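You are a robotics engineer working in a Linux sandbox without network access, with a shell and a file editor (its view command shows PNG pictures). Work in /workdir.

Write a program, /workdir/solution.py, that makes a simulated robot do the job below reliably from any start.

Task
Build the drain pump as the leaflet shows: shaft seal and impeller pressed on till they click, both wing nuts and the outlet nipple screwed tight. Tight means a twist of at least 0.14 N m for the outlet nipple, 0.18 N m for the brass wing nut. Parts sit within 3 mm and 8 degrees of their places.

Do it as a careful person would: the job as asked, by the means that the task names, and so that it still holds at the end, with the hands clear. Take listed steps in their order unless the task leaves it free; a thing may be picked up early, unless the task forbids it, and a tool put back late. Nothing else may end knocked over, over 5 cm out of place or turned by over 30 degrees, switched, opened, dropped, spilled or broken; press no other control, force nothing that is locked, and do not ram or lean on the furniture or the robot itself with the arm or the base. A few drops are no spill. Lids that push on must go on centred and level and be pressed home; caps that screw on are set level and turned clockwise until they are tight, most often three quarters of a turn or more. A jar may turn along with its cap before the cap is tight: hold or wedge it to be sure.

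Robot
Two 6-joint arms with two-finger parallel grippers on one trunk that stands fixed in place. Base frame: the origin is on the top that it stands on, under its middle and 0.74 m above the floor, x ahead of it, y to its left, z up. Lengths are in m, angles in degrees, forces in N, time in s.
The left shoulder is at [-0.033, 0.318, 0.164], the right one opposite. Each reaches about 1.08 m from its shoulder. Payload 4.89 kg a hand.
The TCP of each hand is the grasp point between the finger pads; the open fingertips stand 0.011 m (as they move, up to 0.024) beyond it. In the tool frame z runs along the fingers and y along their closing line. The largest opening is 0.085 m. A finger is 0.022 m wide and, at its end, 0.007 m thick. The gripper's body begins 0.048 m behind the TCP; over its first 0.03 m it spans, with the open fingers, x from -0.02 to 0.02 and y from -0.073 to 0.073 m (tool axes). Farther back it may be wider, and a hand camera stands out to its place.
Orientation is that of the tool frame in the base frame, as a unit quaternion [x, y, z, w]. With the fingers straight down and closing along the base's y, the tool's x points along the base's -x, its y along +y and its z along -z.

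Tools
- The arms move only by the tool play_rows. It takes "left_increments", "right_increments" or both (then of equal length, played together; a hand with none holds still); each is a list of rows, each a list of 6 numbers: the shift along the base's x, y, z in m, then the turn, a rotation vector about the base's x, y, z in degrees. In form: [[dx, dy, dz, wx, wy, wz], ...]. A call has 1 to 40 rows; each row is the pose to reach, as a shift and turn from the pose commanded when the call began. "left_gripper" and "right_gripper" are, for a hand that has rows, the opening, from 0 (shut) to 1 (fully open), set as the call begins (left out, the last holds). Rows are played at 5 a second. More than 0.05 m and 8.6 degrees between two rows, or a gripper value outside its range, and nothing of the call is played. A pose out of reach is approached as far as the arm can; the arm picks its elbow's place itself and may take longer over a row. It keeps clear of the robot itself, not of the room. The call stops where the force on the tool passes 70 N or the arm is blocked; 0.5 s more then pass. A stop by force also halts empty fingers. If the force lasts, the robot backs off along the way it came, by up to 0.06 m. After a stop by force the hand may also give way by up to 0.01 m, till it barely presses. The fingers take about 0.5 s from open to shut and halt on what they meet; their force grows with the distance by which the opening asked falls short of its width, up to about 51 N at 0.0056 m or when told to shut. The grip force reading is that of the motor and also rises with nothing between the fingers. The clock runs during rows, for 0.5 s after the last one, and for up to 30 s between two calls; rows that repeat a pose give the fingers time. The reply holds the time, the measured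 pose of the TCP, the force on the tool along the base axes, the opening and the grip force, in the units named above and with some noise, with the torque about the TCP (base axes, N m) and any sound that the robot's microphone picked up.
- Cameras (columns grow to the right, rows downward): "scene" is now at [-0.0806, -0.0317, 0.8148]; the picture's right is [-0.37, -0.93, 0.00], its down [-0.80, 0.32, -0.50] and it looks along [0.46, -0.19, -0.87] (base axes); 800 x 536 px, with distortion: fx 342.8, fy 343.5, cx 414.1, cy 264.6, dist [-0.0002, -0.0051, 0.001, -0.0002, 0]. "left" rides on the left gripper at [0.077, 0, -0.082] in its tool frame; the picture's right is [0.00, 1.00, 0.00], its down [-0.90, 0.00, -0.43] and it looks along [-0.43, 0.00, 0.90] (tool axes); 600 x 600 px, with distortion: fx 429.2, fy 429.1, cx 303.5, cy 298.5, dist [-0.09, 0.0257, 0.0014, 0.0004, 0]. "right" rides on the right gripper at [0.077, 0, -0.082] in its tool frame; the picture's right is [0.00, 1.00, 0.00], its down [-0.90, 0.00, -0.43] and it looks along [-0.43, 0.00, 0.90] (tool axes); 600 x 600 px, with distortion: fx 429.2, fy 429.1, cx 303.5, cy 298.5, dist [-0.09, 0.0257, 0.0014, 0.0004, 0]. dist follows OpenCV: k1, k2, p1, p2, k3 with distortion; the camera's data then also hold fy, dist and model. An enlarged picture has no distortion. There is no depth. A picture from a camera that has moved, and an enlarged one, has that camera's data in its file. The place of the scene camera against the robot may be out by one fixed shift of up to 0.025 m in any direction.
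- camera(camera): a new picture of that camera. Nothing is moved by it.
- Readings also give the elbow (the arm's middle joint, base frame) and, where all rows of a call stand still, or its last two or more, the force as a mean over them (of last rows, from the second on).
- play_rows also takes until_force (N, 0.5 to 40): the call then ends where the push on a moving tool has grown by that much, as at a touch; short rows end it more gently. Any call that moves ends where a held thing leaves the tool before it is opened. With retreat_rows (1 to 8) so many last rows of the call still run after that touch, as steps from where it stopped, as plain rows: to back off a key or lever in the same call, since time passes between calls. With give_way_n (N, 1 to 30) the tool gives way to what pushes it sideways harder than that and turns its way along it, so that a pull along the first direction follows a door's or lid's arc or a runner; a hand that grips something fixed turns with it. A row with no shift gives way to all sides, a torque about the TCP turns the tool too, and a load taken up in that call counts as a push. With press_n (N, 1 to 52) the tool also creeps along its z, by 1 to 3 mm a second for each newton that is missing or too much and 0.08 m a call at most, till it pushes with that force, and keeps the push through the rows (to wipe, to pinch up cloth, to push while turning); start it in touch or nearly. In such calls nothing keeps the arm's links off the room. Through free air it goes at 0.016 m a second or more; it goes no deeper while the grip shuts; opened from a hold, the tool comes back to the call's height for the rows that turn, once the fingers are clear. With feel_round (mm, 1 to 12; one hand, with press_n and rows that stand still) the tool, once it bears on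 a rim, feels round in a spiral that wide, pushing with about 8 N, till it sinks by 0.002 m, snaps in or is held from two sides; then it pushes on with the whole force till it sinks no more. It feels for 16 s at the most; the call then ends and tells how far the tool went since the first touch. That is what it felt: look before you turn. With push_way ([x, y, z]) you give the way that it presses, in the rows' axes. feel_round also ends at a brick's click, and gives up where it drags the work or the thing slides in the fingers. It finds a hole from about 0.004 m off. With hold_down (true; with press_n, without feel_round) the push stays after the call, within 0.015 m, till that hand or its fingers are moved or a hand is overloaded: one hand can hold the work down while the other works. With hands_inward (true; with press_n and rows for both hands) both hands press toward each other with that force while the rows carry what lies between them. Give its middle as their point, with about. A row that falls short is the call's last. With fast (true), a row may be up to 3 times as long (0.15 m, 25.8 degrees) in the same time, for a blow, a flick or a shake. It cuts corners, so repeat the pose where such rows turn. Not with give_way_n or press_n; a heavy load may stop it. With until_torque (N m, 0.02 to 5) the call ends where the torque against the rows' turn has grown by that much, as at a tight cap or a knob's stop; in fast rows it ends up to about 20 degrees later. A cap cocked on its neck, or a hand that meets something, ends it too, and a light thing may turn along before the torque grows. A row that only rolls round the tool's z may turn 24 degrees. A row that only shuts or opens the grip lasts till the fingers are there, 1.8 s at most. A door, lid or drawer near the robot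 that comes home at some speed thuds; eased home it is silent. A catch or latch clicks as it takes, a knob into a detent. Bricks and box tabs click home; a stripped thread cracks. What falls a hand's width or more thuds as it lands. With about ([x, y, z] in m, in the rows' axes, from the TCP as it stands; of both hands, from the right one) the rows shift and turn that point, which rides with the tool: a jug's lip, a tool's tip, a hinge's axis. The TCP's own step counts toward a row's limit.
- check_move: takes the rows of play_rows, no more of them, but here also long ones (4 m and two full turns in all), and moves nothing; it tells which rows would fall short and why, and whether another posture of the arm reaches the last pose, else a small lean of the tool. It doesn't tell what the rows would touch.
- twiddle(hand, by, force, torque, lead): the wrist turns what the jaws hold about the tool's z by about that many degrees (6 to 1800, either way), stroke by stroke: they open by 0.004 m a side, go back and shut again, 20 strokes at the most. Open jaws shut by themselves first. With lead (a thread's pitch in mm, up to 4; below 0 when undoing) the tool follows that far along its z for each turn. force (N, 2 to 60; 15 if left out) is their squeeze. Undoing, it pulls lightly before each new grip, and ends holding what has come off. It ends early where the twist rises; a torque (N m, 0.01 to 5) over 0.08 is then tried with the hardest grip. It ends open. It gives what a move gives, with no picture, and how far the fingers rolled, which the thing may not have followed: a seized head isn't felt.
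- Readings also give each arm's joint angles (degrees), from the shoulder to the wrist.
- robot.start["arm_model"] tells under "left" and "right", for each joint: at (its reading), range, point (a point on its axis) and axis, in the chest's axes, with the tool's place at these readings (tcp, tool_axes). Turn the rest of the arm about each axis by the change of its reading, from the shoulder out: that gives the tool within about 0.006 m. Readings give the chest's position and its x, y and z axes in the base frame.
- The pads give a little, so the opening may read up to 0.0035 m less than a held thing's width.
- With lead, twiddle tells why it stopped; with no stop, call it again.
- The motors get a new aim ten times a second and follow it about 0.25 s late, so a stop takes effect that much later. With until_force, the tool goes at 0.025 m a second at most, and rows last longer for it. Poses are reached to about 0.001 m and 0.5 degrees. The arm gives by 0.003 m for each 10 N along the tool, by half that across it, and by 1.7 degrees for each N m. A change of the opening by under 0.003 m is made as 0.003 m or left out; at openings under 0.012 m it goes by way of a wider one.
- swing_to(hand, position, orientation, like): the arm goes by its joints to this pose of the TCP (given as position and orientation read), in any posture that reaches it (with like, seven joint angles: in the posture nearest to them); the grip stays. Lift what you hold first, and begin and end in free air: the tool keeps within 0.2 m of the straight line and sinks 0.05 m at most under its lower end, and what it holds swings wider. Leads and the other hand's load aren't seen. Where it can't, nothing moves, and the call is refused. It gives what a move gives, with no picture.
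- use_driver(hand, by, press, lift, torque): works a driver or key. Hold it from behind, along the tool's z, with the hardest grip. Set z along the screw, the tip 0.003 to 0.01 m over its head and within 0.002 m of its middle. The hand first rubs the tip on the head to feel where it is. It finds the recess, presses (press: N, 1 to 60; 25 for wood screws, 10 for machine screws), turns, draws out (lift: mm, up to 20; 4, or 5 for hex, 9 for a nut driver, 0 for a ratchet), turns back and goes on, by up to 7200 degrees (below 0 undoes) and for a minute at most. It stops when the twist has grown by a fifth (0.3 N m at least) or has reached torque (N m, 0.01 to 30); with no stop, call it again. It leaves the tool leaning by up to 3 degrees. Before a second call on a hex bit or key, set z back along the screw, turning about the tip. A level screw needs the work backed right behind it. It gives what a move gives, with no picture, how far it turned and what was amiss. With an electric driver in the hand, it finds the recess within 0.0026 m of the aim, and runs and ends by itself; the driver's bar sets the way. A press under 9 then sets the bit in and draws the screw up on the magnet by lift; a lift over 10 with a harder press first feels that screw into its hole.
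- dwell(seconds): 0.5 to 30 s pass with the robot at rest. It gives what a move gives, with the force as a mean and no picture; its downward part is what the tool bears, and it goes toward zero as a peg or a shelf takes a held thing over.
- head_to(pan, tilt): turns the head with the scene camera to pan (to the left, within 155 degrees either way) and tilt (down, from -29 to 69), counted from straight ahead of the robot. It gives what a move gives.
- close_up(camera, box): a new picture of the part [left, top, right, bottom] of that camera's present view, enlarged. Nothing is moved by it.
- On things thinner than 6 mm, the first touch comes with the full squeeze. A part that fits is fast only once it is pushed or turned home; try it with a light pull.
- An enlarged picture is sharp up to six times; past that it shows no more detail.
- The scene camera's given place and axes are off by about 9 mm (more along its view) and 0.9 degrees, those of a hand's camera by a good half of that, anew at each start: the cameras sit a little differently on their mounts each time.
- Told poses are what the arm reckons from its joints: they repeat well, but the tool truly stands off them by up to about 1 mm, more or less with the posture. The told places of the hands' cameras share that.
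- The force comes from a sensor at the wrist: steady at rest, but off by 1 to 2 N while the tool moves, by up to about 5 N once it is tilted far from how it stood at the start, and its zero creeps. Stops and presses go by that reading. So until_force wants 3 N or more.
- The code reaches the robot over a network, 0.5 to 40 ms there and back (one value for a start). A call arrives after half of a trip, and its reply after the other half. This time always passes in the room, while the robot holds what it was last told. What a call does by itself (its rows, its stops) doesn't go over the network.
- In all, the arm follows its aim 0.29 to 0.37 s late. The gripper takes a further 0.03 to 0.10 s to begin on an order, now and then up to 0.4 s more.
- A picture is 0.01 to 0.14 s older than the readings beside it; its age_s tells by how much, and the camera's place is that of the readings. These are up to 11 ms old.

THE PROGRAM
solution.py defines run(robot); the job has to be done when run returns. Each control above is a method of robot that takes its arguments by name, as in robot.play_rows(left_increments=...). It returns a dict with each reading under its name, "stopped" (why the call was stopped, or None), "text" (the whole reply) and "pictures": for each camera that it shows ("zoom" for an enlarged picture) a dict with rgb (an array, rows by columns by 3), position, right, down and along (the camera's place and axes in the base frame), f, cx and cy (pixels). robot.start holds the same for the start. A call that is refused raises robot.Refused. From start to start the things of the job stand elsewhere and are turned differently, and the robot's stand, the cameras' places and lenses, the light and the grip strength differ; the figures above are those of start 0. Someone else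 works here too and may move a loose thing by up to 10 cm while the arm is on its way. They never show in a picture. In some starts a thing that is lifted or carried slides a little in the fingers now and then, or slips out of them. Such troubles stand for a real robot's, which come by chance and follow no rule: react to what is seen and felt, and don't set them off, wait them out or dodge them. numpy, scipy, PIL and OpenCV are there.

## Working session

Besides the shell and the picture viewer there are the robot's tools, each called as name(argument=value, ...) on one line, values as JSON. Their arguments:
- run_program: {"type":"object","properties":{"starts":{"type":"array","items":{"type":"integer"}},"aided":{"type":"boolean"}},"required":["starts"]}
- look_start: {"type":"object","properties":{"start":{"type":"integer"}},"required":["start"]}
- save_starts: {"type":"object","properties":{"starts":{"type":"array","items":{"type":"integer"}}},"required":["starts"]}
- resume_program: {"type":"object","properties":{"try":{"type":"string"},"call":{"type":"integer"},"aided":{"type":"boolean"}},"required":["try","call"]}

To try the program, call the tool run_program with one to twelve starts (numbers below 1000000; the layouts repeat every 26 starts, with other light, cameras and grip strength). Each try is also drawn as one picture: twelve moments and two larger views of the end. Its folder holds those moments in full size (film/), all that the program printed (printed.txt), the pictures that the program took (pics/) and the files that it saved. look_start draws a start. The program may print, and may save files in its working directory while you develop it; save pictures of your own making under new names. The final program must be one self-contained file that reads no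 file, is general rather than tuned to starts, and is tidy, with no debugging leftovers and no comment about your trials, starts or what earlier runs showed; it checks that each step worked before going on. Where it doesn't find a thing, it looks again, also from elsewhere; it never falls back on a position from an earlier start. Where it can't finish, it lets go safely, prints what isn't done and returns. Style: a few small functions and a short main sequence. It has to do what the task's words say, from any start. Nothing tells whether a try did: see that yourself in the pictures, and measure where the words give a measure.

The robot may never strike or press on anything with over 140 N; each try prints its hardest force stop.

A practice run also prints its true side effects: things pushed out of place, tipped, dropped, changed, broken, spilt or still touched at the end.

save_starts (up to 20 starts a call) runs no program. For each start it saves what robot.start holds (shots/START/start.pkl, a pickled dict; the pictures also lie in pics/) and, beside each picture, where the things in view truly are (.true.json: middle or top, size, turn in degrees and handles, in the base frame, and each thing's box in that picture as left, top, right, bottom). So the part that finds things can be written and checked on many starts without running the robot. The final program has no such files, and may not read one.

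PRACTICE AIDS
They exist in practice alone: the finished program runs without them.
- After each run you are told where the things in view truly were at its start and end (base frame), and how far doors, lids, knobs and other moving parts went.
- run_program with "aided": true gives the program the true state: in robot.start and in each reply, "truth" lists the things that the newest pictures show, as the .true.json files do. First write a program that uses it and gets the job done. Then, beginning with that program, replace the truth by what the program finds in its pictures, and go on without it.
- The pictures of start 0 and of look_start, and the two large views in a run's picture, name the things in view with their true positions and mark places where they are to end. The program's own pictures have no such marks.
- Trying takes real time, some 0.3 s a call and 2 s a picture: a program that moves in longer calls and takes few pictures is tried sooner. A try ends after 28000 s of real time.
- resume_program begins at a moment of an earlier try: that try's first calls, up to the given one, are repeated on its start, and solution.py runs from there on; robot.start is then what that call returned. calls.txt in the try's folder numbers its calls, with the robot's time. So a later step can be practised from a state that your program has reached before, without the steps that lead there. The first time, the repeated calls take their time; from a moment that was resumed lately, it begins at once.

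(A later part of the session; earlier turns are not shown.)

```bash
cd /workdir && cat src/b_shapes.py src/c_see.py
```

```text
# ---------------------------------------------------------------- shapes of the things

def post(r, z0, z1, x=0, y=0):
    return x, y, 0, 0, r, z0, z1


def block(x0, x1, y0, y1, z0, z1):
    return (x0 + x1) / 2, (y0 + y1) / 2, (x1 - x0) / 2, (y1 - y0) / 2, 0, z0, z1


def rim(r, z, x=0, y=0, arc=(0, 360)):
    """Points on a level circle, each with its tangent."""
    count = int(np.clip(2 * r, 16, 48) * (arc[1] - arc[0]) / 360)
    a = np.radians(np.linspace(*arc, count, endpoint=False))
    return np.c_[x + r * np.cos(a), y + r * np.sin(a), z + 0 * a, -np.sin(a), np.cos(a), 0 * a]


def line(*corners):
    """Points on a chain of straight edges, each with its tangent."""
    parts = []
    for a, b in zip(np.array(corners[:-1], float), np.array(corners[1:], float)):
        points = np.linspace(a, b, int(np.clip(norm(b - a) / 2, 3, 14)) + 2)[1:-1]
        parts.append(np.c_[points, 0 * points + (b - a) / norm(b - a)])
    return np.vstack(parts)


def rectangle(x0, x1, y0, y1, z):
    return line((x0, y0, z), (x1, y0, z), (x1, y1, z), (x0, y1, z), (x0, y0, z))


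def on_panel(x, up):
    """A point of the leaflet's slanted sheet."""
    return x, 0.51 * up - 95, 0.89 * up


def hidden(solids, points, eye):
    """Which points have one of the upright solids between them and the eye."""
    x, y, half_x, half_y, r, z0, z1 = solids.T
    way, skin = ((eye - points) / norm(eye - points, axis=1, keepdims=True) + 1e-9)[:, None], 0.4 * MM
    offset = points[:, None] - np.c_[x, y, (z0 + z1) / 2]
    half = np.c_[half_x + r, half_y + r, (z1 - z0) / 2] - skin
    ends = np.stack([(-half - offset) / way, (half - offset) / way])
    near, far = np.maximum(ends.min(0).max(2), 0), ends.max(0).min(2)
    way, offset = way[..., :2], offset[..., :2]
    middle = -dot(offset, way) / dot(way, way)
    chord = np.sqrt(np.maximum(middle ** 2 - (dot(offset, offset) - (r - skin) ** 2) / dot(way, way), 0))
    chord[:, r == 0] = np.inf
    return (np.minimum(far, middle + chord) > np.maximum(near, middle - chord)).any(1)


class Shape:
    """Edges, round walls and solids of a thing, or its radius as a ball, in mm from the middle of its foot."""

    def __init__(self, edges=(), walls=(), solids=(), ball=0):
        self.ball = ball * MM
        self.edges = np.vstack([np.zeros((0, 6)), *edges]) * [MM, MM, MM, 1, 1, 1]
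        self.walls = np.reshape(walls, (-1, 7)) * MM
        self.solids = np.reshape(solids, (-1, 7)) * MM

    @property
    def radius(self):
        return norm(self.edges[:, :2], axis=1).max()

    @property
    def height(self):
        return self.solids[:, 6].max()

    @property
    def extremes(self):
        """Some points of its edges, and the lower corners of its blocks."""
        corners = [(x + s * half_x, y + t * half_y, z)
                   for x, y, half_x, half_y, r, z, _ in self.solids if not r for s in SIDES for t in SIDES]
        return np.vstack([self.edges[::4, :3], *corners])

    def plus(self, other, place):
        """This shape with another one that stands on it, unturned, at a place."""
        x, y, z = place
        both = Shape()
        both.edges = np.vstack([self.edges, other.edges + (x, y, z, 0, 0, 0)])
        both.walls = np.vstack([self.walls, other.walls + (x, y, 0, 0, 0, z, z)])
        both.solids = np.vstack([self.solids, other.solids + (x, y, 0, 0, 0, z, z)])
        return both

    def outline(self, eye):
        """The edge points and tangents that an eye at this place of the shape's frame sees."""
        if self.ball:
            axes = np.linalg.svd([eye - self.ball * UP])[2][[1, 2, 0]]
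            return (self.edges[:, :3] - self.ball * UP) @ axes + self.ball * UP, self.edges[:, 3:] @ axes
        edges = [self.edges]
        for x, y, _, _, r, z0, z1 in self.walls:
            bearing = np.arctan2(eye[1] - y, eye[0] - x)
            spread = np.arccos(min(r / np.hypot(eye[0] - x, eye[1] - y), 1))
            edges += [(x + r * np.cos(a), y + r * np.sin(a), z, 0, 0, 1)
                      for a in (bearing - spread, bearing + spread) for z in np.linspace(z0, z1, 10)[1:-1]]
        edges = np.vstack(edges)
        edges = edges[~hidden(self.solids, edges[:, :3], eye)]
        return edges[:, :3], edges[:, 3:]


SIDES = (-1, 1)
STUD, OUTLET = 52.4, -56.5
MOTOR = Shape(
    [rim(2.1, 93.7), rim(23.7, 74.2), rim(11.4, 74.2), rim(23.7, 65.4), rectangle(-70, 70, -55, 55, 6),
     line((32, -22, 49.4), (32, 45, 49.4), (-32, 45, 49.4), (-32, -22, 49.4))]
    + [rim(33.2, z, arc=arc) for z in (59.6, 65.4) for arc in ((20, 160), (200, 340))]
    + [rim(2, 111, s * STUD) for s in SIDES]
    + [rim(11, 65.4, s * STUD, arc=(90 - 90 * s - 90, 90 - 90 * s + 90)) for s in SIDES]
    + [line((s * 32, t * 11, 65.4), (s * STUD, t * 11, 65.4)) for s in SIDES for t in SIDES]
    + [line((s * 21.1, -24, 55.5), (s * 21.1, -52.4, 55.5), (s * 24.2, -52.4, 55.5), (s * 24.2, -24, 55.5))
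       for s in SIDES],
    [post(2.95, 75, 93), post(2.9, 66, 99, -STUD), post(2.9, 66, 99, STUD)],
    [block(-70, 70, -55, 55, 0, 6), block(-32, 32, -22, 45, 6, 49.4), block(-24.2, 24.2, -52.4, -22, 6, 55.5),
     post(25, 49, 60), post(33.2, 59.6, 65.4), block(-62, 62, -11, 11, 59.6, 65.4), post(23.7, 65.4, 74.2),
     post(2.9, 74, 93.7), post(2.9, 65, 111, -STUD), post(2.9, 65, 111, STUD)])
SEAL = Shape([rim(10, 0.6), rim(10, 11.7), rim(7.42, 12.4), rim(4.85, 12.4), rim(3.38, 12)],
             [post(10, 0, 12)], [post(10, 0, 12)])
IMPELLER = Shape(
    [rim(21.2, 0), rim(21.2, 2.7), rim(6.55, 13.15)]
    + [line(*carry(spin(a), np.array([(7, s * 1.2, 12.9), (20.9, s * 1.2, 12.9)])))
       for a in range(0, 360, 60) for s in SIDES],
    [], [post(21.2, 0, 2.7), post(6.55, 0, 13.15)])
RING = Shape([rim(r, z)[::2] for r in (24.2, 29.15) for z in (0.8, 4.4)], [],
             [post(2.5, 0, 4.4, x, y) for x, y in rim(26.7, 0)[::2, :2]])
HOUSING = Shape(
    [rim(29.4, 0), rim(29.4, 31.2), rim(15.1, 57.5), rim(10.85, 57.5),
     rim(12.5, 42, y=OUTLET), rim(9.05, 42, y=OUTLET), rim(16.2, 31.2, y=OUTLET)]
    + [rim(r, z, s * STUD) for r, z in ((8.15, 0), (8.15, 31.2), (3.3, 31.2)) for s in SIDES],
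    [post(29.4, 2, 31), post(14.5, 32, 50), post(12.5, 4, 28, y=OUTLET)] + [post(8.15, 2, 31, s * STUD) for s in SIDES],
    [post(29.4, 0, 31.2), post(14.5, 31, 57.5), post(12.5, 0, 42, y=OUTLET), post(16.2, 29, 31.2, y=OUTLET),
     block(-46, 46, -1, 1, 0, 27.6), block(-10, 10, -47, -23, 2, 22)] + [post(8.15, 0, 31.2, s * STUD) for s in SIDES])
WING = (5.9, 10), (10.1, 18.1), (14.4, 18.1), (16, 12.3), (11.3, 3.5)
NUT = Shape(
    [rim(7.35, 0), rim(3.47, 10), rim(7.35, 10, arc=(20, 160)), rim(7.35, 10, arc=(200, 340))]
    + [line(*((s * x, t * 1.5, z) for x, z in WING)) for s in SIDES for t in SIDES],
    [post(7.35, 0, 10)],
    [post(7.35, 0, 10), block(-11.5, 11.5, -1.5, 1.5, 2.2, 10)]
    + [block(x, x + 6.5, -1.5, 1.5, 7, 17) for x in (-15.5, 9)])
BALL = Shape([rim(8, 8)], [], [post(8, 0, 16)], ball=8)
NIPPLE = Shape([rim(16.9, 0), rim(16.8, 13.8), rim(8.19, 39.9), rim(5.94, 39.9)],
               [post(17, 0, 13.8), post(9.3, 17, 35)], [post(16.8, 0, 13.8), post(8.5, 13, 39.5)])
FINISHED = Shape(solids=[post(15.1, 0, 129), post(9.3, 0, 143, y=OUTLET)]
                 + [post(15.5, 0, 121, s * STUD) for s in SIDES]).plus(MOTOR, (0, 0, 0))
BOARD = Shape([rectangle(-110, 30, -40, 40, 9), rim(7.5, 17), rim(4, 17)], [],
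              [block(-110, 30, -40, 40, 0, 9), post(7.5, 9, 17)]
              + [block(x, x + 6, -34, 34, 9, 19) for x in (-85, -61)])
LEAFLET = Shape(
    [line(*(on_panel(x, up) for x, up in ((-210, 0), (210, 0), (210, 297), (-210, 297), (-210, 0))))], [],
    [block(-210, 210, on_panel(0, b + 33)[1] - 1, 59 if b else 97, 0.89 * b, 0.89 * (b + 33))
     for b in range(0, 297, 33)])
PRINT = np.array([[mark == '.' for mark in row] for row in reversed("""
............................
###########.................
............#......#........
......#.....##.....#........
.......................#....
..###....##.....##.....##...
.####..####...........###...
..###...#####.####..........
........#####...#..#........
.....##............##.....#.
..##............#......#....
..##.....##.....##.....##...
..###....##.....##.....##...
..###....##......###...##...
.................###........
.....##...........#####.....
.....####.........#####.....
.....####.........#####.....
....#####.........#####.....
....######........#####.....""".split())], np.float32)


class Kind(NamedTuple):
    """period: the turn that leaves it as it was (0: round). circles: radius and height (mm) of edges round its axis.
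    skin: such a circle on it, where the logarithms of red over green and green over blue lie within tint.
    grain: the pixel (mm) of the search for it. needs: the least score of a match. floor: its usual height."""
    name: str
    shape: Shape
    period: int
    circles: tuple
    skin: tuple
    tint: tuple
    grain: float
    needs: float
    floor: float = 0.0
    count: int = 1


GREY, PURE_BRASS = (-0.25, 0.25, -0.25, 0.25), (-0.05, 0.45, 0.47, 1.8)
KINDS = {kind.name: kind for kind in (
    Kind('leaflet', LEAFLET, 360, (), (), GREY, 6, 0),
    Kind('board', BOARD, 360, ((7.5, 17), (4, 17)), (20, 9), (0.05, 0.5, 0.1, 0.8), 1.5, 0.52),
    Kind('motor', MOTOR, 360, ((11.4, 74), (23.7, 74), (33.2, 63)), (18, 74), GREY, 2, 0.44),
    Kind('housing', HOUSING, 360, ((10.9, 57), (15.1, 57), (29.4, 31)), (24, 31), GREY, 2, 0.5),
    Kind('impeller', IMPELLER, 60, ((21.2, 2),), (14, 5), (-1.5, -0.15, -1.5, -0.15), 2, 0.45),
    Kind('ring', RING, 0, ((24.3, 2.5), (29.3, 2.5)), (26.8, 4), (0.4, 2, -0.3, 0.5), 2, 0.45, floor=0.019),
    Kind('nipple', NIPPLE, 0, ((5.9, 40), (16.8, 10)), (13, 14), GREY, 1.5, 0.5),
    Kind('ball', BALL, 0, ((8, 8),), (3, 8), (0.3, 1.5, 0.4, 2.5), 2, 0.62),
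    Kind('nut', NUT, 180, ((3.5, 10), (7.5, 8)), (7, 8), (-0.05, 0.45, 0.2, 1.8), 1.5, 0.45, count=2),
    Kind('seal', SEAL, 0, ((4.5, 12), (7.6, 12), (10.3, 9)), (7, 12), GREY, 1.2, 0.52))}


class Thing:
    """A thing at a pose that may be off by doubt (m); score tells how well it matched a picture."""

    def __init__(self, kind, pose, doubt=0.0, score=0.0):
        self.kind, self.name, self.shape = kind, kind.name, kind.shape
        self.pose, self.doubt, self.score = pose, doubt, score

    @property
    def middle(self):
        return carry(self.pose, UP * self.shape.edges[:, 2].mean())

    @property
    def edges(self):
        return carry(self.pose, self.shape.edges[:, :3])

    @property
    def balls(self):
        """Its extremes, as balls without size."""
        return np.pad(carry(self.pose, self.shape.extremes), ((0, 0), (0, 1)))

    @property
    def bottom(self):
        """The lowest point of its foot or edges."""
        points = np.vstack([self.pose[:3, 3], self.edges])
        return points[points[:, 2].argmin()]

    @property
    def tipped(self):
        return lean(self.pose) > 45

    def at(self, pose):
        twin = copy.copy(self)
        twin.pose = pose
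        return twin


# ---------------------------------------------------------------- measuring in pictures

def fingertips(width):
    """How far the fingertips stand beyond the TCP at this opening."""
    return min(np.sqrt(0.0571 ** 2 - (width / 2 - 0.005) ** 2) - 0.032, 0.024)


def shaded(balls, points, eye):
    """Which points have one of the balls between them and the eye."""
    rays, centres = points - eye, balls[:, :3] - eye
    lengths, onto = dot(rays, rays)[:, None], rays @ centres.T
    part = np.clip(onto / lengths, 0.1, 1)
    return (dot(centres, centres) - 2 * part * onto + part ** 2 * lengths < balls[:, 3] ** 2).any(1)


class View:
    """An undistorted picture; mount is the small error of its camera's told place (a row)."""

    def __init__(self, picture, mount, balls=np.zeros((0, 4)), tool=None, width=0.0):
        self.rgb, self.f = picture['rgb'], picture['f']
        self.centre = np.array([picture['cx'], picture['cy']])
        axes = np.transpose([picture['right'], picture['down'], picture['along']])
        self.told = frame(picture['position'], Rotation.from_matrix(axes).as_rotvec(degrees=True))
        self.mount, self.balls, self.tool, self.width, self.screens = mount, balls, tool, width, []
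        self.fields = {}
        self.tones = np.sqrt(cv2.GaussianBlur(self.rgb.astype(np.float32), (0, 0), 1.0) + 4)

    @property
    def camera(self):
        return self.told @ frame(self.mount[:3], self.mount[3:])

    def project(self, points):
        local = carry(inv(self.camera), points)
        return self.f * local[..., :2] / np.maximum(local[..., 2:], MM) + self.centre

    def shows(self, points):
        """Which points lie in the picture and not behind the robot or one of the screening things."""
        pixels, eye = self.project(points), self.camera[:3, 3]
        inside = ((pixels > 4) & (pixels < np.array(self.rgb.shape[1::-1]) - 5)).all(1)
        inside &= ~shaded(self.balls, points, eye)
        for thing in self.screens:
            inside &= ~hidden(thing.shape.solids, carry(inv(thing.pose), points), carry(inv(thing.pose), eye))
        if self.tool is None:
            return inside
        gap, tip = self.width / 2 / MM - 1, fingertips(self.width) / MM + 2
        fingers = [block(-x, x, *sorted((s * gap, s * (gap + thick))), -80, tip - back)
                   for x, thick, back in ((13, 11, 0), (15, 22, 22), (21, 45, 40)) for s in SIDES]
        to_tool = inv(self.tool)
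        return inside & ~hidden(np.array(fingers) * MM, carry(to_tool, points), (to_tool @ self.camera)[:3, 3])

    def colours(self, points):
        return cv2.remap(self.tones, self.project(points).astype(np.float32), None, cv2.INTER_LINEAR,
                         borderMode=cv2.BORDER_REPLICATE)

    def directions(self, blur):
        if blur not in self.fields:
            self.fields[blur] = directions(self.tones, blur)
        return self.fields[blur]

    def outline(self, thing):
        """A thing's visible edge points: in its own frame, as pixels, and their normals in the picture."""
        points, tangents = thing.shape.outline((inv(thing.pose) @ self.camera)[:3, 3])
        shown = self.shows(carry(thing.pose, points))
        points, tangents = points[shown], tangents[shown]
        pixels = self.project(carry(thing.pose, points))
        along = self.project(carry(thing.pose, points + 0.1 * MM * tangents)) - pixels
        return points, pixels, along[:, ::-1] * (1, -1) / (norm(along, axis=1, keepdims=True) + 1e-9)

    def edges_near(self, pixels, normals, reach):
        """For each pixel, how far along its normal the likeliest edge lies, and how strong that is."""
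        steps = np.linspace(-reach, reach, 41)
        step, profile = steps[1] - steps[0], 0
        for aside in (-2, 0, 2):
            at = (pixels + aside * normals[:, ::-1] * (1, -1))[:, None] + steps[:, None] * normals[:, None]
            profile += cv2.remap(self.tones, at.astype(np.float32), None, cv2.INTER_CUBIC,
                                 borderMode=cv2.BORDER_REPLICATE) / 3
        slope = norm(gaussian_filter1d(profile, max(0.7, 0.7 / step), axis=1, order=1, mode='nearest'), axis=2) / step
        peaks = (slope[:, 1:-1] >= slope[:, :-2]) & (slope[:, 1:-1] > slope[:, 2:])
        best = (peaks * np.sqrt(slope[:, 1:-1]) * np.exp(-(steps[1:-1] / reach) ** 2)).argmax(1)
        rows = np.arange(len(best))
        a, b, c = (slope[rows, best + k] for k in range(3))
        between = np.clip(0.5 * (a - c) / np.minimum(a - 2 * b + c, -1e-9), -1, 1)
        return steps[best + 1] + step * between, b * peaks[rows, best]


def edge_equations(view, thing, reach):
    """How far (m) the picture's edges lie from the model's, and how that changes with its pose and the mount."""
    points, pixels, normals = view.outline(thing)
    if len(points) < 8:
        return np.zeros(0), np.zeros((0, 12)), np.zeros(0), 1.0
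    camera, world = view.camera, carry(thing.pose, points)
    local = carry(inv(camera), world)
    pixel = local[:, 2].mean() / view.f
    offsets, strength = view.edges_near(pixels, normals, max(reach / pixel, 2.5))
    across = np.c_[normals, -dot(normals, local[:, :2]) / local[:, 2]] * (local[:, 2].mean() / local[:, 2:])
    in_base = across @ camera[:3, :3].T
    slopes = np.c_[in_base, np.radians(np.cross(world - thing.pose[:3, 3], in_base)),
                   -across, -np.radians(np.cross(local, across))]
    return offsets * pixel, slopes, np.clip(strength / 0.4, 0, 1) * (strength > 0.08), pixel


FIXED, STANDING, GRIPPED = (0,) * 6, (0.02, 0.02, 0, 0, 0, 20), (0.0015, 0.0007, 0.003, 2, 5, 4)
RAISED, LEANING = (0.02, 0.02, 0.02, 0, 0, 20), (0.02, 0.02, 0.02, 20, 20, 20)
FINE = (2, 1.5, 1, 0.7, 0.5, 0.4)


def fit(views, thing, reaches, freedom=STANDING, mount_freedom=FIXED, axes=np.eye(3)):
    """Moves a thing (and the views' mount) till its edges match the pictures; gives the share that do.

    freedom is how far it is likely to be off, in shifts and turns along the axes."""
    spread = block_diag(axes * freedom[:3], axes * freedom[3:], np.diag(mount_freedom))
    moved = np.zeros(12)
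    for reach in np.array(reaches) * MM:
        equations = [edge_equations(view, thing, reach) for view in views]
        gaps, slopes, weights = (np.concatenate(part) for part in list(zip(*equations))[:3])
        if len(gaps) == 0:
            return 0.0
        scale = max(reach / 3, 0.8 * max(e[3] for e in equations))
        slopes, step = slopes @ spread, np.zeros(12)
        for _ in range(10):
            trust = (weights / (1 + ((gaps - slopes @ step) / scale) ** 2)) ** 2 / (3 * scale) ** 2
            step = np.linalg.solve(slopes.T * trust @ slopes + np.eye(12), slopes.T * trust @ gaps - moved)
        moved += step
        thing.pose = displaced(thing.pose, (spread @ step)[:6])
        views[0].mount += (spread @ step)[6:]
        hits = weights * (abs(gaps - slopes @ step) < 1.5 * scale)
    by_view = np.split(hits, np.cumsum([len(e[0]) for e in equations]))
    return np.prod([part.mean() ** (len(part) / len(hits)) for part in by_view if len(part)])


def directions(tones, blur):
    """The edge direction at each pixel as a doubled angle, of length up to 1."""
    tones = cv2.GaussianBlur(tones, (0, 0), blur)
    slope = cv2.Sobel(tones, cv2.CV_32F, 1, 0) + 1j * cv2.Sobel(tones, cv2.CV_32F, 0, 1)
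    return (slope ** 2).sum(2) / ((abs(slope) ** 2).sum(2) + 4 / blur ** 2)


def slide(view, thing, reach, turns=(0,), grain=1.0):
    """Shifts a thing over the table, by up to reach, and turns it to where its outline fits the picture best.

    grain is the blur (mm) at which they are compared."""
    pixel = norm(thing.middle - view.camera[:3, 3]) / view.f
    blur = max(round(grain * MM / pixel), 1.5)
    field, start, best, step = view.directions(blur), thing.pose, 0.0, 1.25 * blur * pixel
    grid = np.arange(-int(reach / step), int(reach / step) + 1) * step
    shifts = np.array(list(itertools.product(grid, grid, [0])))
    moves = view.project(thing.middle + shifts) - view.project(thing.middle)
    for turn in turns:
        trial = thing.at(start @ spin(turn))
        _, pixels, normals = view.outline(trial)
        if len(pixels) < 12:
            continue
        at = np.clip(pixels[::2] + moves[:, None] + 0.5, 0, np.array(field.shape[::-1]) - 1).astype(int)
        scores = (field[at[..., 1], at[..., 0]] @ (normals[::2] @ (1, -1j)) ** 2).real / at.shape[1]
        if scores.max() > best:
            best, thing.pose = scores.max(), frame(shifts[scores.argmax()]) @ trial.pose
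    return best


def circle_map(view, kind, ground):
    """How well the circles round a kind's axis match the picture, for each place on a grid of the table."""
    score = 0
    for radius, height in kind.circles:
        field = directions(view.colours(ground + UP * (height * MM + kind.floor)), 0.9)
        span = np.arange(-int(radius / kind.grain) - 1, int(radius / kind.grain) + 2)
        offset = span + 1j * span[:, None]
        weight = np.maximum(1 - abs(abs(offset) - radius / kind.grain), 0)
        kernel = weight / weight.sum() * np.exp(2j * np.angle(offset))
        score += cv2.filter2D(field.real, -1, kernel.real) + cv2.filter2D(field.imag, -1, kernel.imag)
    return score / len(kind.circles)


def print_map(view, light, pose, ground):
    """How well the leaflet's print matches the picture, for each place on a grid in the axes of a pose."""
    match = power = 0
    for row, pattern in enumerate(PRINT - PRINT.mean()):
        pixels = view.project(carry(pose, ground + np.array(on_panel(7, 15 * row + 7)) * MM))
        seen = cv2.remap(light, pixels.astype(np.float32), None, cv2.INTER_LINEAR)
        match += cv2.filter2D(seen, -1, pattern[None])
        power += cv2.filter2D(seen ** 2, -1, 1 + 0 * pattern[None])
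    return match / np.sqrt(PRINT.size * PRINT.var() * (power + 0.3 * PRINT.size))


def leaflet_in(view, guess=None):
    """The leaflet where its print matches a picture best, anywhere or near a guess; None if it doesn't."""
    start, reach, turns = (guess.pose, 6, range(-8, 9, 2)) if guess else (frame(), 45, range(0, 360, 5))
    grain = 0.015 * view.f / norm(start[:3, 3] + 0.13 * UP - view.camera[:3, 3])
    light = view.tones.min(2)
    light = np.clip(cv2.GaussianBlur(light, (0, 0), 0.3 * grain) - cv2.GaussianBlur(light, (0, 0), 2 * grain), -2, 2)
    ground = np.dstack(np.meshgrid(np.arange(-reach - 14, reach + 15), np.arange(-reach, reach + 1), [0])) * 0.015
    scores = np.array([print_map(view, light, start @ spin(turn), ground)[:, 14:-14] for turn in turns])
    turn, *place = np.unravel_index(scores.argmax(), scores.shape)
    pose = start @ spin(turns[turn]) @ frame(ground[:, 14:][tuple(place)])
    leaflet = Thing(KINDS['leaflet'], pose, score=scores.max())
    found = leaflet.score > 0.22 and fit([view], leaflet, (25, 20, 15, 10, 6), (0.02, 0.02, 0, 0, 0, 5)) > 0.35
    return leaflet if found else None


def of_tint(kind, tones):
    tints, (low, high) = -2 * np.diff(np.log(tones)), np.reshape(kind.tint, (2, 2)).T
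    return ((low < tints) & (tints < high)).all(-1)


def tinted(view, thing):
    """Whether the picture has the thing's colour at its place."""
    radius, height = thing.kind.skin
    spots = np.array([rim(8, 0)[:, :3] * part * radius / 8 + height * UP for part in (0.8, 1, 1.2)]) * MM
    share = of_tint(thing.kind, view.colours(carry(thing.pose, spots))).mean()
    return share > (0.7 if thing.kind.tint is GREY else 0.25)


def match(view, thing, reaches, freedom=STANDING):
    """Fits a thing to a picture, and scores it by how many of its edges are in view and agree."""
    share = fit([view], thing, reaches, freedom)
    shown = view.shows(thing.edges).mean()
    thing.score = np.sqrt(share * slide(view, thing, 0, grain=0) * min(shown / 0.8, 1))
    return thing.score


def matches(view, thing, reach, turns=None):
    """Fits a thing that stands within reach, at any turn if none are given; tells whether it is there."""
    kind = thing.kind
    if turns is None:
        turns = np.arange(0, kind.period or 1, min(np.degrees(4 * kind.grain * MM / thing.shape.radius), 10))
    slide(view, thing, reach, turns, kind.grain)
    return match(view, thing, np.array([2, 1.4, 1, 1]) * kind.grain) > kind.needs and tinted(view, thing)


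def sightings(view, kind, area, plausible):
    """The things of a kind that a picture shows standing at plausible places in an area of the table (two corners)."""
    ground = np.dstack(np.meshgrid(*(np.arange(low, high, kind.grain * MM) for low, high in np.transpose(area)), [0]))
    scores = circle_map(view, kind, ground)
    peaks = (scores == cv2.dilate(scores, np.ones((9, 9)))) & (scores > 0.3)
    things = [Thing(kind, frame(place + UP * kind.floor)) for place in ground[peaks][np.argsort(-scores[peaks])[:150]]]
    things = itertools.compress(things, view.shows(np.reshape([thing.middle for thing in things], (-1, 3))))
    likely = (thing for thing in things if tinted(view, thing) and plausible(thing))
    things = itertools.islice(likely, 2 + 2 * kind.count)
    found = [thing for thing in things if matches(view, thing, 2 * kind.grain * MM)]
    return sorted(found, key=lambda thing: -thing.score)


def lumps(view, kind):
    """The lines of sight along which edges of a kind's colour run in all directions, as round a small thing."""
    size = 0.6 * kind.shape.radius * view.f / view.camera[2, 3]
    field = view.directions(1.5) * cv2.dilate(of_tint(kind, view.tones).astype(np.uint8), np.ones((5, 5)))
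    strength, across, slanted = (cv2.GaussianBlur(part, (0, 0), size) for part in (abs(field), field.real, field.imag))
    scores = strength - np.hypot(across, slanted)
    peaks = np.argwhere((scores == cv2.dilate(scores, np.ones((int(2 * size),) * 2))) & (scores > 0.15))[:, ::-1]
    return np.c_[(peaks - view.centre) / view.f, np.ones(len(peaks))] @ view.camera[:3, :3].T


def tumbled(view, kind, point):
    """The thing of a kind that fits a picture best near a point, whether standing, leaning or lying."""
    tilts = (25, 60, 90, 110, 127) if kind.name in TIPPED_GRIPS else (25,)
    rests = [frame()] + [spin(turn) @ frame(turn=(tilt, 0, 0)) for tilt in tilts for turn in range(0, 360, 15)]
    trials = [Thing(kind, frame(point) @ rest @ rise(-kind.shape.height / 2)) for rest in rests]
    trials.sort(key=lambda trial: -slide(view, trial, 0.004 + 0.5 * kind.shape.radius, range(0, kind.period or 1, 20)))
    return max(trials[:8], key=lambda trial: match(view, trial, (3, 2) + FINE, LEANING))
```

```bash
cd /workdir && cat src/a_geo.py src/f_plan.py
```

```text
"""Builds the drain pump from its leaflet: seal, impeller, ring, housing, wing nuts, ball, nipple.

Things are found and measured by fitting their edges to the pictures. The right arm builds; what it cannot work on
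where it stands is first moved, by either arm. Each step is checked by sight, sound or touch, and is tried again if it
fails. The steps are listed in STEPS, at the end.
"""
import contextlib
import copy
import itertools
import re
from typing import NamedTuple

import cv2
import numpy as np
from scipy.linalg import block_diag
from scipy.ndimage import gaussian_filter1d
from scipy.optimize import least_squares
from scipy.sparse.csgraph import dijkstra
from scipy.spatial import ConvexHull
from scipy.spatial.distance import cdist
from scipy.spatial.transform import Rotation

MM = 0.001
UP = np.array([0.0, 0.0, 1.0])
inv = np.linalg.inv
norm = np.linalg.norm


class Trouble(Exception):
    """A step did not go as it should."""


# ---------------------------------------------------------------- poses (4 x 4 matrices)

def frame(shift=(0, 0, 0), turn=(0, 0, 0)):
    """The pose with this shift (m) and this rotation vector (degrees)."""
    pose = np.eye(4)
    pose[:3, :3] = Rotation.from_rotvec(turn, degrees=True).as_matrix()
    pose[:3, 3] = shift
    return pose


def rise(height):
    return frame((0, 0, height))


def spin(degrees):
    return frame(turn=(0, 0, degrees))


def carry(pose, points):
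    return points @ pose[:3, :3].T + pose[:3, 3]


def heading(pose):
    return np.degrees(np.arctan2(pose[1, 0], pose[0, 0]))


def lean(pose):
    return np.degrees(np.arccos(np.clip(pose[2, 2], -1, 1)))


def upright(pose):
    return frame(pose[:3, 3], (0, 0, heading(pose)))


def on_table(pose):
    return frame(pose[:3, 3] * (1, 1, 0), (0, 0, heading(pose)))


def apart(a, b):
    """The distance between two poses, seen from above."""
    return norm(a[:2, 3] - b[:2, 3])


def difference(start, goal):
    """The row (shift and rotation vector in base axes) that leads from one pose to others."""
    turn = Rotation.from_matrix(goal[..., :3, :3] @ start[:3, :3].T).as_rotvec(degrees=True)
    return np.concatenate([goal[..., :3, 3] - start[:3, 3], turn], -1)


def alike(pose, others, distance, degrees):
    step = difference(pose, others)
    return (norm(step[..., :3], axis=-1) < distance) & (norm(step[..., 3:], axis=-1) < degrees)


def displaced(pose, row):
    moved = frame(turn=row[3:]) @ pose
    moved[:3, 3] = pose[:3, 3] + row[:3]
    return moved


def dot(a, b):
    return (a * b).sum(-1)


DOWN = frame(turn=(180, 0, 0))


# ---------------------------------------------------------------- keeping clear of everything

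TRANSIT, SHOULDER_MARGIN, LEAFLET_MARGIN, ROOMY, TIGHT = 0.2, 0.028, 0.016, 0.03, 0.015
DRAWN_IN, MISS_COST = (0.33, 0.42), 6
CHANCE = np.random.default_rng(0)
HEAD_DOUBT, HAND_DOUBT, CLOSE_DOUBT = 0.05, 0.012, 0.002
GROUND = np.array(list(itertools.product(np.arange(-0.4, 0.9, 0.03), np.arange(-0.9, 0.9, 0.03), [0])))


class Bench:
    """The two arms, the margin that they keep to the robot's own parts, and what is known of the things."""

    def __init__(self, robot):
        self.robot, self.builder, self.helper = robot, Arm(robot, 'right'), Arm(robot, 'left')
        self.things, self.pump, self.screws, self.ground, self.hint = [], None, {}, None, None
        self.loose = {name: kind.count for name, kind in KINDS.items()}
        self.glances, self.margin, self.mistaken, self.lost = np.zeros(len(GROUND)), ROOMY, [], set()

    def other(self, arm):
        return self.helper if arm is self.builder else self.builder

    def named(self, name):
        return [thing for thing in self.things if thing.name == name]

    def in_front(self, points):
        """Which points lie on the stretch of table that the leaflet faces, where the work is laid out."""
        across, ahead = carry(inv(self.named('leaflet')[0].pose), points).T[:2]
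        return (abs(across - 0.05) < 0.58) & (abs(ahead + 0.24) < 0.36) & ((abs(across) > 0.2) | (ahead < -0.11))

    def worth_searching(self, points):
        """Which points lie where the work is laid out, or clear of the leaflet and near where a thing was lost."""
        to_hint, to_leaflet = (norm(points[..., :2] - place[:2], axis=-1)
                               for place in (self.hint, self.named('leaflet')[0].middle))
        return self.in_front(points) | (to_hint < 0.18) & (to_leaflet > 0.23)

    def look(self, arm, point=None, radius=None):
        balls = np.vstack([MAST, arm.balls[:FIRST_WRIST], self.other(arm).balls])
        return View(arm.zoom(point, radius), arm.mount, balls, arm.pose, arm.width)

    def look_at(self, arm, thing, margin):
        view = self.look(arm, thing.middle, thing.shape.radius + margin)
        view.screens = [other for other in self.things if other is not thing]
        return view

    def supposing(self, thing, *moved):
        """The bench as it would be with a thing taken away, or moved."""
        future = copy.copy(self)
        future.things = [other for other in self.things if other is not thing] + list(moved)
        future.loose = {**self.loose, thing.name: len(future.named(thing.name))}
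        return future


def offsets(thing, points):
    """How far points lie beside, above and under each of a thing's solids."""
    x, y, half_x, half_y, r, bottom, top = thing.shape.solids.T
    u, v, w = np.moveaxis(carry(inv(thing.pose), points), -1, 0)[..., None]
    return np.hypot(np.maximum(abs(u - x) - half_x, 0), np.maximum(abs(v - y) - half_y, 0)) - r, w - top, bottom - w


def thing_gaps(thing, balls):
    """The gap between each ball and a thing; only balls as small as a fingertip get under its overhangs."""
    beside, above, under = offsets(thing, balls[..., :3])
    under *= balls[..., 3:] < 0.015
    return np.hypot((beside - thing.doubt).clip(0), np.maximum(above + 2 * MM, under).clip(0)).min(-1) - balls[..., 3]


def surface(things, points):
    """The height of what lies under each point, or just over it: the table or a top of one of the things."""
    tops = [0 * points[..., 2]]
    for beside, above, _ in (offsets(thing, points) for thing in things):
        tops.append(np.where((beside <= 0) & (above > -4 * MM), points[..., 2:] - above, 0).max(-1))
    return np.max(tops, 0)


def ball_gaps(balls, others):
    """The gap between each ball and the nearest of the others."""
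    gaps = cdist(balls.reshape(-1, 4)[:, :3], others[:, :3]) - others[:, 3]
    return gaps.min(1).reshape(balls.shape[:-1]) - balls[..., 3]


def guarded(balls):
    """An arm's balls, with the wider berth that the robot keeps between the palm and its arms."""
    return balls + np.outer(np.arange(balls.shape[1]) == FIRST_CAMERA - 1, (0, 0, 0, 0.012))


def leeway(bench, balls, spare=()):
    """The room that each ball of an arm has beyond its margin to the mast, its own arm, the table and the things.

    The pads and the load may touch the things in spare."""
    index, heights = np.arange(balls.shape[1]), balls[..., 2] - balls[..., 3]
    gaps = ball_gaps(balls, MAST) - np.where(index < FIRST_CAMERA, bench.margin - 0.012, 0.008)
    outer, inner = guarded(balls)[:, FIRST_WRIST:, None], balls[:, None, :FIRST_ELBOW]
    own = norm(outer[..., :3] - inner[..., :3], axis=3) - outer[..., 3] - inner[..., 3] - bench.margin
    gaps[:, FIRST_WRIST:] = np.minimum(gaps[:, FIRST_WRIST:], own.min(2))
    low = (index >= FIRST_SHOULDER) & ((index < FIRST_PAD) | (index < FIRST_LOAD) & (heights < -MM))
    gaps[low] = np.minimum(gaps, heights)[low]
    margins = np.select([index < FIRST_UPPER, index < FIRST_PAD, index < FIRST_LOAD],
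                        [SHOULDER_MARGIN, 0.005, MM], 0.005)
    for thing in bench.things:
        part = slice(FIRST_SHOULDER, FIRST_PAD if thing in spare else None)
        margin = np.maximum(margins[part], LEAFLET_MARGIN * (thing.name == 'leaflet'))
        gaps[:, part] = np.minimum(gaps[:, part], thing_gaps(thing, balls[:, part]) - margin)
    return gaps


def between(start, goal):
    return np.linspace(start, goal, int((abs(goal - start) / (1.5, 1.5, 1.5, 3, 3, 5)).max()) + 2)


def shortest(nodes, free):
    """The shortest way from the first row of joint angles to the second, over others, along free legs; or None."""
    costs, checked = cdist(*[nodes * (1, 1, 1, 0.5, 0.5, 0.5)] * 2, 'chebyshev') + 5, set()
    for _ in range(300):
        lengths, before = dijkstra(costs, indices=1, return_predecessors=True)
        if np.isinf(lengths[0]):
            break
        legs = [(0, before[0])]
        while legs[-1][1] != 1:
            legs.append((legs[-1][1], before[legs[-1][1]]))
        for i, j in sorted(set(legs) - checked):
            if not free(between(nodes[i], nodes[j])).all():
                costs[i, j] = costs[j, i] = np.inf
                break
            checked.add((i, j))
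        else:
            return np.vstack([between(nodes[i], nodes[j]) for i, j in legs])
    return None


def clearance(bench, arm, joints, width):
    """For rows of joint angles: the leeway of each ball, also to the other arm, and the wrist's to the arm's foot."""
    balls = body(arm.hand, joints, width, arm.load)
    gaps = np.minimum(leeway(bench, balls), ball_gaps(guarded(balls), bench.other(arm).balls) - ROOMY)
    side, _, link, _, wrist, _ = links(arm.hand, joints)
    ahead = HANDED[arm.hand] * dot(wrist + WRIST * link - SHOULDER[arm.hand], np.cross(side, UP))
    return np.c_[gaps, ahead - 0.125]


def route(bench, arm, start, goal, width):
    """Clear rows of joint angles from a start to a goal, at transit height or above (with a load, little above)."""
    def room(joints, ceiling):
        heights = links(arm.hand, joints)[-1][:, 2, 3]
        return np.c_[clearance(bench, arm, joints, width), heights - TRANSIT + 0.01, ceiling - heights]

    ends = links(arm.hand, [start, goal])[-1]
    raised = joints_for(arm.hand, [rise(up) @ end for end in ends for up in (0.07, 0.15, 0.23)])
    on_the_way = links(arm.hand, np.linspace(start, goal, 5)[1:-1])[-1]
    sideways = joints_for(arm.hand, [frame(shift) @ tool for tool in on_the_way
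                                     for shift in rim(4, 0)[::2, :3] * 0.015])
    places = (0.27, 0.3), (0.3, 0.42), (0.38, 0.25), (0.45, 0.42), (0.55, 0.3), (0.65, 0.42), (0.28, 0.21), (0.5, 0.21)
    upright_ones = [posture(turn, roll, *place) for turn in (start[0], goal[0]) for roll in (start[5], goal[5])
                    for place in places]
    tiers = [(0, 0.02, 0.29), (12, 0.015, 0.29), (0, 0.02, 9), (12, 0.015, 9), (12, 0.005, 9), (30, 0, 9)]
    for count, spare, ceiling in tiers[0 if arm.held else 2:]:
        at_ends = room([start, goal], ceiling).min(0)
        least = np.minimum(at_ends - 4 * MM, spare).clip(np.minimum(at_ends, 0)) - MM
        scattered = np.repeat([start, goal], count, 0) + CHANCE.normal(0, (12, 15, 15, 20, 15, 25), (2 * count, 6))
        nodes = np.vstack([start, goal, raised, upright_ones, sideways, np.clip(scattered, *LIMITS.T)])
        path = shortest(nodes[(room(nodes, ceiling) > least).all(1)], lambda joints: room(joints, ceiling) > least)
        if path is not None:
            return path
    arm.missed.append(ends[1])
    raise Trouble(f'the {arm.hand} arm has no free way')


def kept_low(bench, arm, path):
    """A loaded arm's path, let down along the fingers as far as there is room, also over things not yet found."""
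    tools, depths, free = links(arm.hand, path)[-1], np.zeros(len(path)), np.ones(len(path), bool)
    unfound = [KINDS[name].shape.height for name, count in bench.loose.items() if len(bench.named(name)) < count]
    lowest = np.min(tools[:, 2, :3] @ arm.load[:, :3].T, 1) + tools[:, 2, 3]
    least = np.minimum(clearance(bench, arm, path, arm.width) - 4 * MM, 0.01)
    for level in np.arange(0.018 + max([0.007, *unfound]), lowest.max(), 0.012)[::-1]:
        deeper = np.maximum(lowest - level, 0) / -tools[:, 2, 2]
        joints = joints_for(arm.hand, tools @ [rise(depth) for depth in deeper])
        free &= (clearance(bench, arm, joints, arm.width) > least).all(1)
        depths[free] = deeper[free]
    index = np.arange(len(path))
    depths = (depths + 0.014 * np.maximum(abs(index - index[:, None]) - 1, 0)).min(1)
    joints = joints_for(arm.hand, tools @ [rise(depth) for depth in depths])
    return np.where(np.isnan(joints), path, joints)


def backed(pose, height=TRANSIT):
    """A tool pose drawn back along the fingers till it is at least so high."""
    return pose @ rise(max(height - pose[2, 3], 0) / pose[2, 2])


def way_down(pose):
    """Tool poses on the way in along the fingers, from transit height to a pose."""
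    return [backed(pose), *(pose @ rise(-depth * MM) for depth in (120, 90, 60, 40, 20, 0))]


def go_straight(arm, goal, width=None):
    if (width or not alike(arm.pose, goal, 2 * MM, 1)) and arm.line(goal, 0.025, width=width):
        raise Trouble(f'the {arm.hand} hand met something')


def travel(bench, arm, goal, width=None):
    """Takes the tool to a pose: back along the fingers, across, and in along the fingers."""
    step = difference(arm.pose, goal)
    if norm(step[:2]) < 0.02 and norm(step[3:]) < 20 and not abs(joints_for(arm.hand, goal)[0, 5] - arm.joints[5]) > 30:
        go_straight(arm, goal, width)
        return arm.expect(goal)
    start, end = joints_for(arm.hand, [backed(arm.pose), backed(goal)])
    if np.isnan(end).any():
        arm.missed.append(goal)
        raise Trouble(f'the {arm.hand} arm has no way in')
    if not arm.held or np.isnan(start).any():
        go_straight(arm, backed(arm.pose))
        start = arm.joints
    path = route(bench, arm, start, end, width or arm.width)
    path = kept_low(bench, arm, path) if arm.held else path
    first, last = links(arm.hand, path[[0, -1]])[-1]
    if arm.held:
        go_straight(arm, first)
        arm.expect(first)
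    way_in = joints_for(arm.hand, [displaced(last, part * difference(last, goal)) for part in np.linspace(0, 1, 21)])
    arm.follow(np.vstack([path, way_in[np.isfinite(way_in[:, 0])]]), width)
    arm.expect(goal)


def turn_range(bench, arm):
    """How far an arm may turn on its foot. Its shoulder, which sweeps low, keeps off the tall things; the builder's
    stands still till the motor is located, and the helper turns outward only where it stays over the work's table."""
    now = arm.joints[0]
    if arm is bench.builder and bench.loose['motor'] > sum(thing.doubt < HEAD_DOUBT for thing in bench.named('motor')):
        return now - 2, now + 2
    turns = now + np.arange(-360, 361, 2)
    balls = body(arm.hand, posture(0, 0, *DRAWN_IN) + np.outer(turns, np.eye(6)[0]))
    blocked = abs(turns) > LIMITS[0, 1]
    if arm is bench.helper:
        blocked |= (abs(turns - 20) > 110) | (turns < arm.outmost) & ~bench.in_front(balls[:, FIRST_UPPER - 1, :3])
    for thing in bench.named('motor') + bench.named('leaflet'):
        gaps = thing_gaps(thing, balls[:, FIRST_SHOULDER:FIRST_UPPER]).min(1)
        blocked |= gaps < min(SHOULDER_MARGIN, gaps[len(turns) // 2])
    return turns[blocked & (turns < now)].max() + 2, turns[blocked & (turns > now)].min() - 2


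def sweep(arm, joints):
    """The balls of an arm on its direct way to some joint angles."""
    return body(arm.hand, np.linspace(arm.joints, joints, 12))


def waiting_places(bench, arm):
    """Joint angles at which an arm may wait, with their costs: as it stands, or drawn in and turned aside."""
    now, (low, high), other = arm.joints[0], turn_range(bench, arm), bench.other(arm)
    others, way_out = other.balls, body(other.hand, joints_for(other.hand, backed(other.pose)))[0]
    turns = np.unique(np.clip(np.r_[now, -150:151:15], low, high))
    joints = np.array([posture(turn, 0, *DRAWN_IN) for turn in turns])
    balls = body(arm.hand, joints, arm.width, arm.load)
    clear = leeway(bench, balls)[:, FIRST_UPPER + 2:].min(1) > 0
    clear &= ball_gaps(balls, others).min(1) > ROOMY
    cut_off = [ball_gaps(sweep(arm, place), others).min() < TIGHT for place in joints]
    missed = sum(alike(pose, links(arm.hand, joints)[-1], 0.05, 20) for pose in arm.missed)
    blocking = ball_gaps(balls, way_out).min(1) < ROOMY
    costs = 0.3 + abs(turns - now) / 300 + 0.8 * np.array(cut_off) + 2 * blocking + 3 * missed
    places = [(0.0, arm.joints), *zip(costs[clear], joints[clear])]
    return [(cost + max(arm.outmost - place[0], 0) / 40, place) for cost, place in places]


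class Plan(NamedTuple):
    cost: float
    arm: Arm
    poses: np.ndarray
    wait: np.ndarray
    grip: tuple = None


def choose(bench, arm, options, costs=0, width=OPEN, load=NOTHING, spare=()):
    """The cheapest option (a row of tool poses) that an arm can take, with the other arm's waiting place; or None."""
    options, other = np.array(options), bench.other(arm)
    joints = joints_for(arm.hand, options).reshape(len(options), -1, 6)
    costs = costs + (abs(joints[:, 0] - arm.joints) / (200, 200, 200, 400, 400, 400)).max(1) + 0 * joints.sum((1, 2))
    for pose in arm.missed:
        costs += MISS_COST * (alike(pose, options[:, 0], 0.05, 20) | alike(pose, options[:, -1], 0.1, 20))
    low, high = turn_range(bench, arm)
    costs[((joints[..., 0] < low) | (joints[..., 0] > high)).any(1)] = np.nan
    order, places = np.argsort(costs)[:np.isfinite(costs).sum()], None
    for batch in (order[k:k + 36] for k in range(0, len(order), 36)):
        balls = body(arm.hand, joints[batch].reshape(-1, 6), width, load)
        room = leeway(bench, balls, spare).reshape(len(batch), -1).min(1)
        if room.max() < 0:
            continue
        batch, balls, room = batch[room >= 0], guarded(balls).reshape(len(batch), -1, 4)[room >= 0], room[room >= 0]
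        places, plans = places or waiting_places(bench, other), []
        for cost, wait in places:
            there = body(other.hand, wait, other.width, other.load)[0]
            inner, outer = (ball_gaps(balls, part).min(1) for part in np.split(there, [FIRST_UPPER + 4]))
            tight = (np.interp([room, inner - ROOMY], (-0.015, 0, 0.015, 0.06), (2.7, 1.2, 0.3, 0)).sum(0)
                     + 8 * np.maximum(0.18 - outer, 0))
            totals = np.where(np.minimum(inner, outer) > bench.margin, costs[batch] + cost + tight, np.inf)
            index = batch[totals.argmin()]
            in_the_way = ball_gaps(sweep(arm, joints[index, 0]), there).min() < TIGHT
            plans.append(Plan(totals.min() + 0.8 * in_the_way, arm, options[index], wait))
        best = min(plans, key=lambda plan: plan.cost)
        if np.isfinite(best.cost):
            return best
    return None


def wait_at(bench, arm, joints):
    if abs(joints - arm.joints).max() > 1:
        travel(bench, arm, links(arm.hand, joints)[-1][0])


def make_way(bench, plan):
    """Sends the other arm to the plan's waiting place; if it cannot get by, the plan's own arm steps aside first."""
    arm, other = plan.arm, bench.other(plan.arm)
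    try:
        wait_at(bench, other, plan.wait)
    except Trouble:
        passing = sweep(other, plan.wait).reshape(-1, 4)
        _, aside = min(waiting_places(bench, arm),
                       key=lambda place: place[0] - 100 * min(ball_gaps(body(arm.hand, place[1]), passing).min(), 0.06))
        wait_at(bench, arm, aside)
        wait_at(bench, other, plan.wait)


def wake(arm):
    """Lifts a hand over everything, and unfolds an arm that stands bent over backward."""
    if arm.lift(0.39 - arm.pose[2, 3]):
        raise Trouble(f'the {arm.hand} hand could not rise')
    if not abs(joints_for(arm.hand, arm.pose)[0] - arm.joints).max() < 5:
        joints = posture(arm.joints[0], arm.joints[5], 0.25, 0.42)
        pose = links(arm.hand, joints)[-1][0]
        arm.reply = arm.robot.swing_to(hand=arm.hand, position=pose[:3, 3].tolist(),
                                       orientation=Rotation.from_matrix(pose[:3, :3]).as_quat().tolist(),
                                       like=np.insert(joints, 2, 0).tolist())
```

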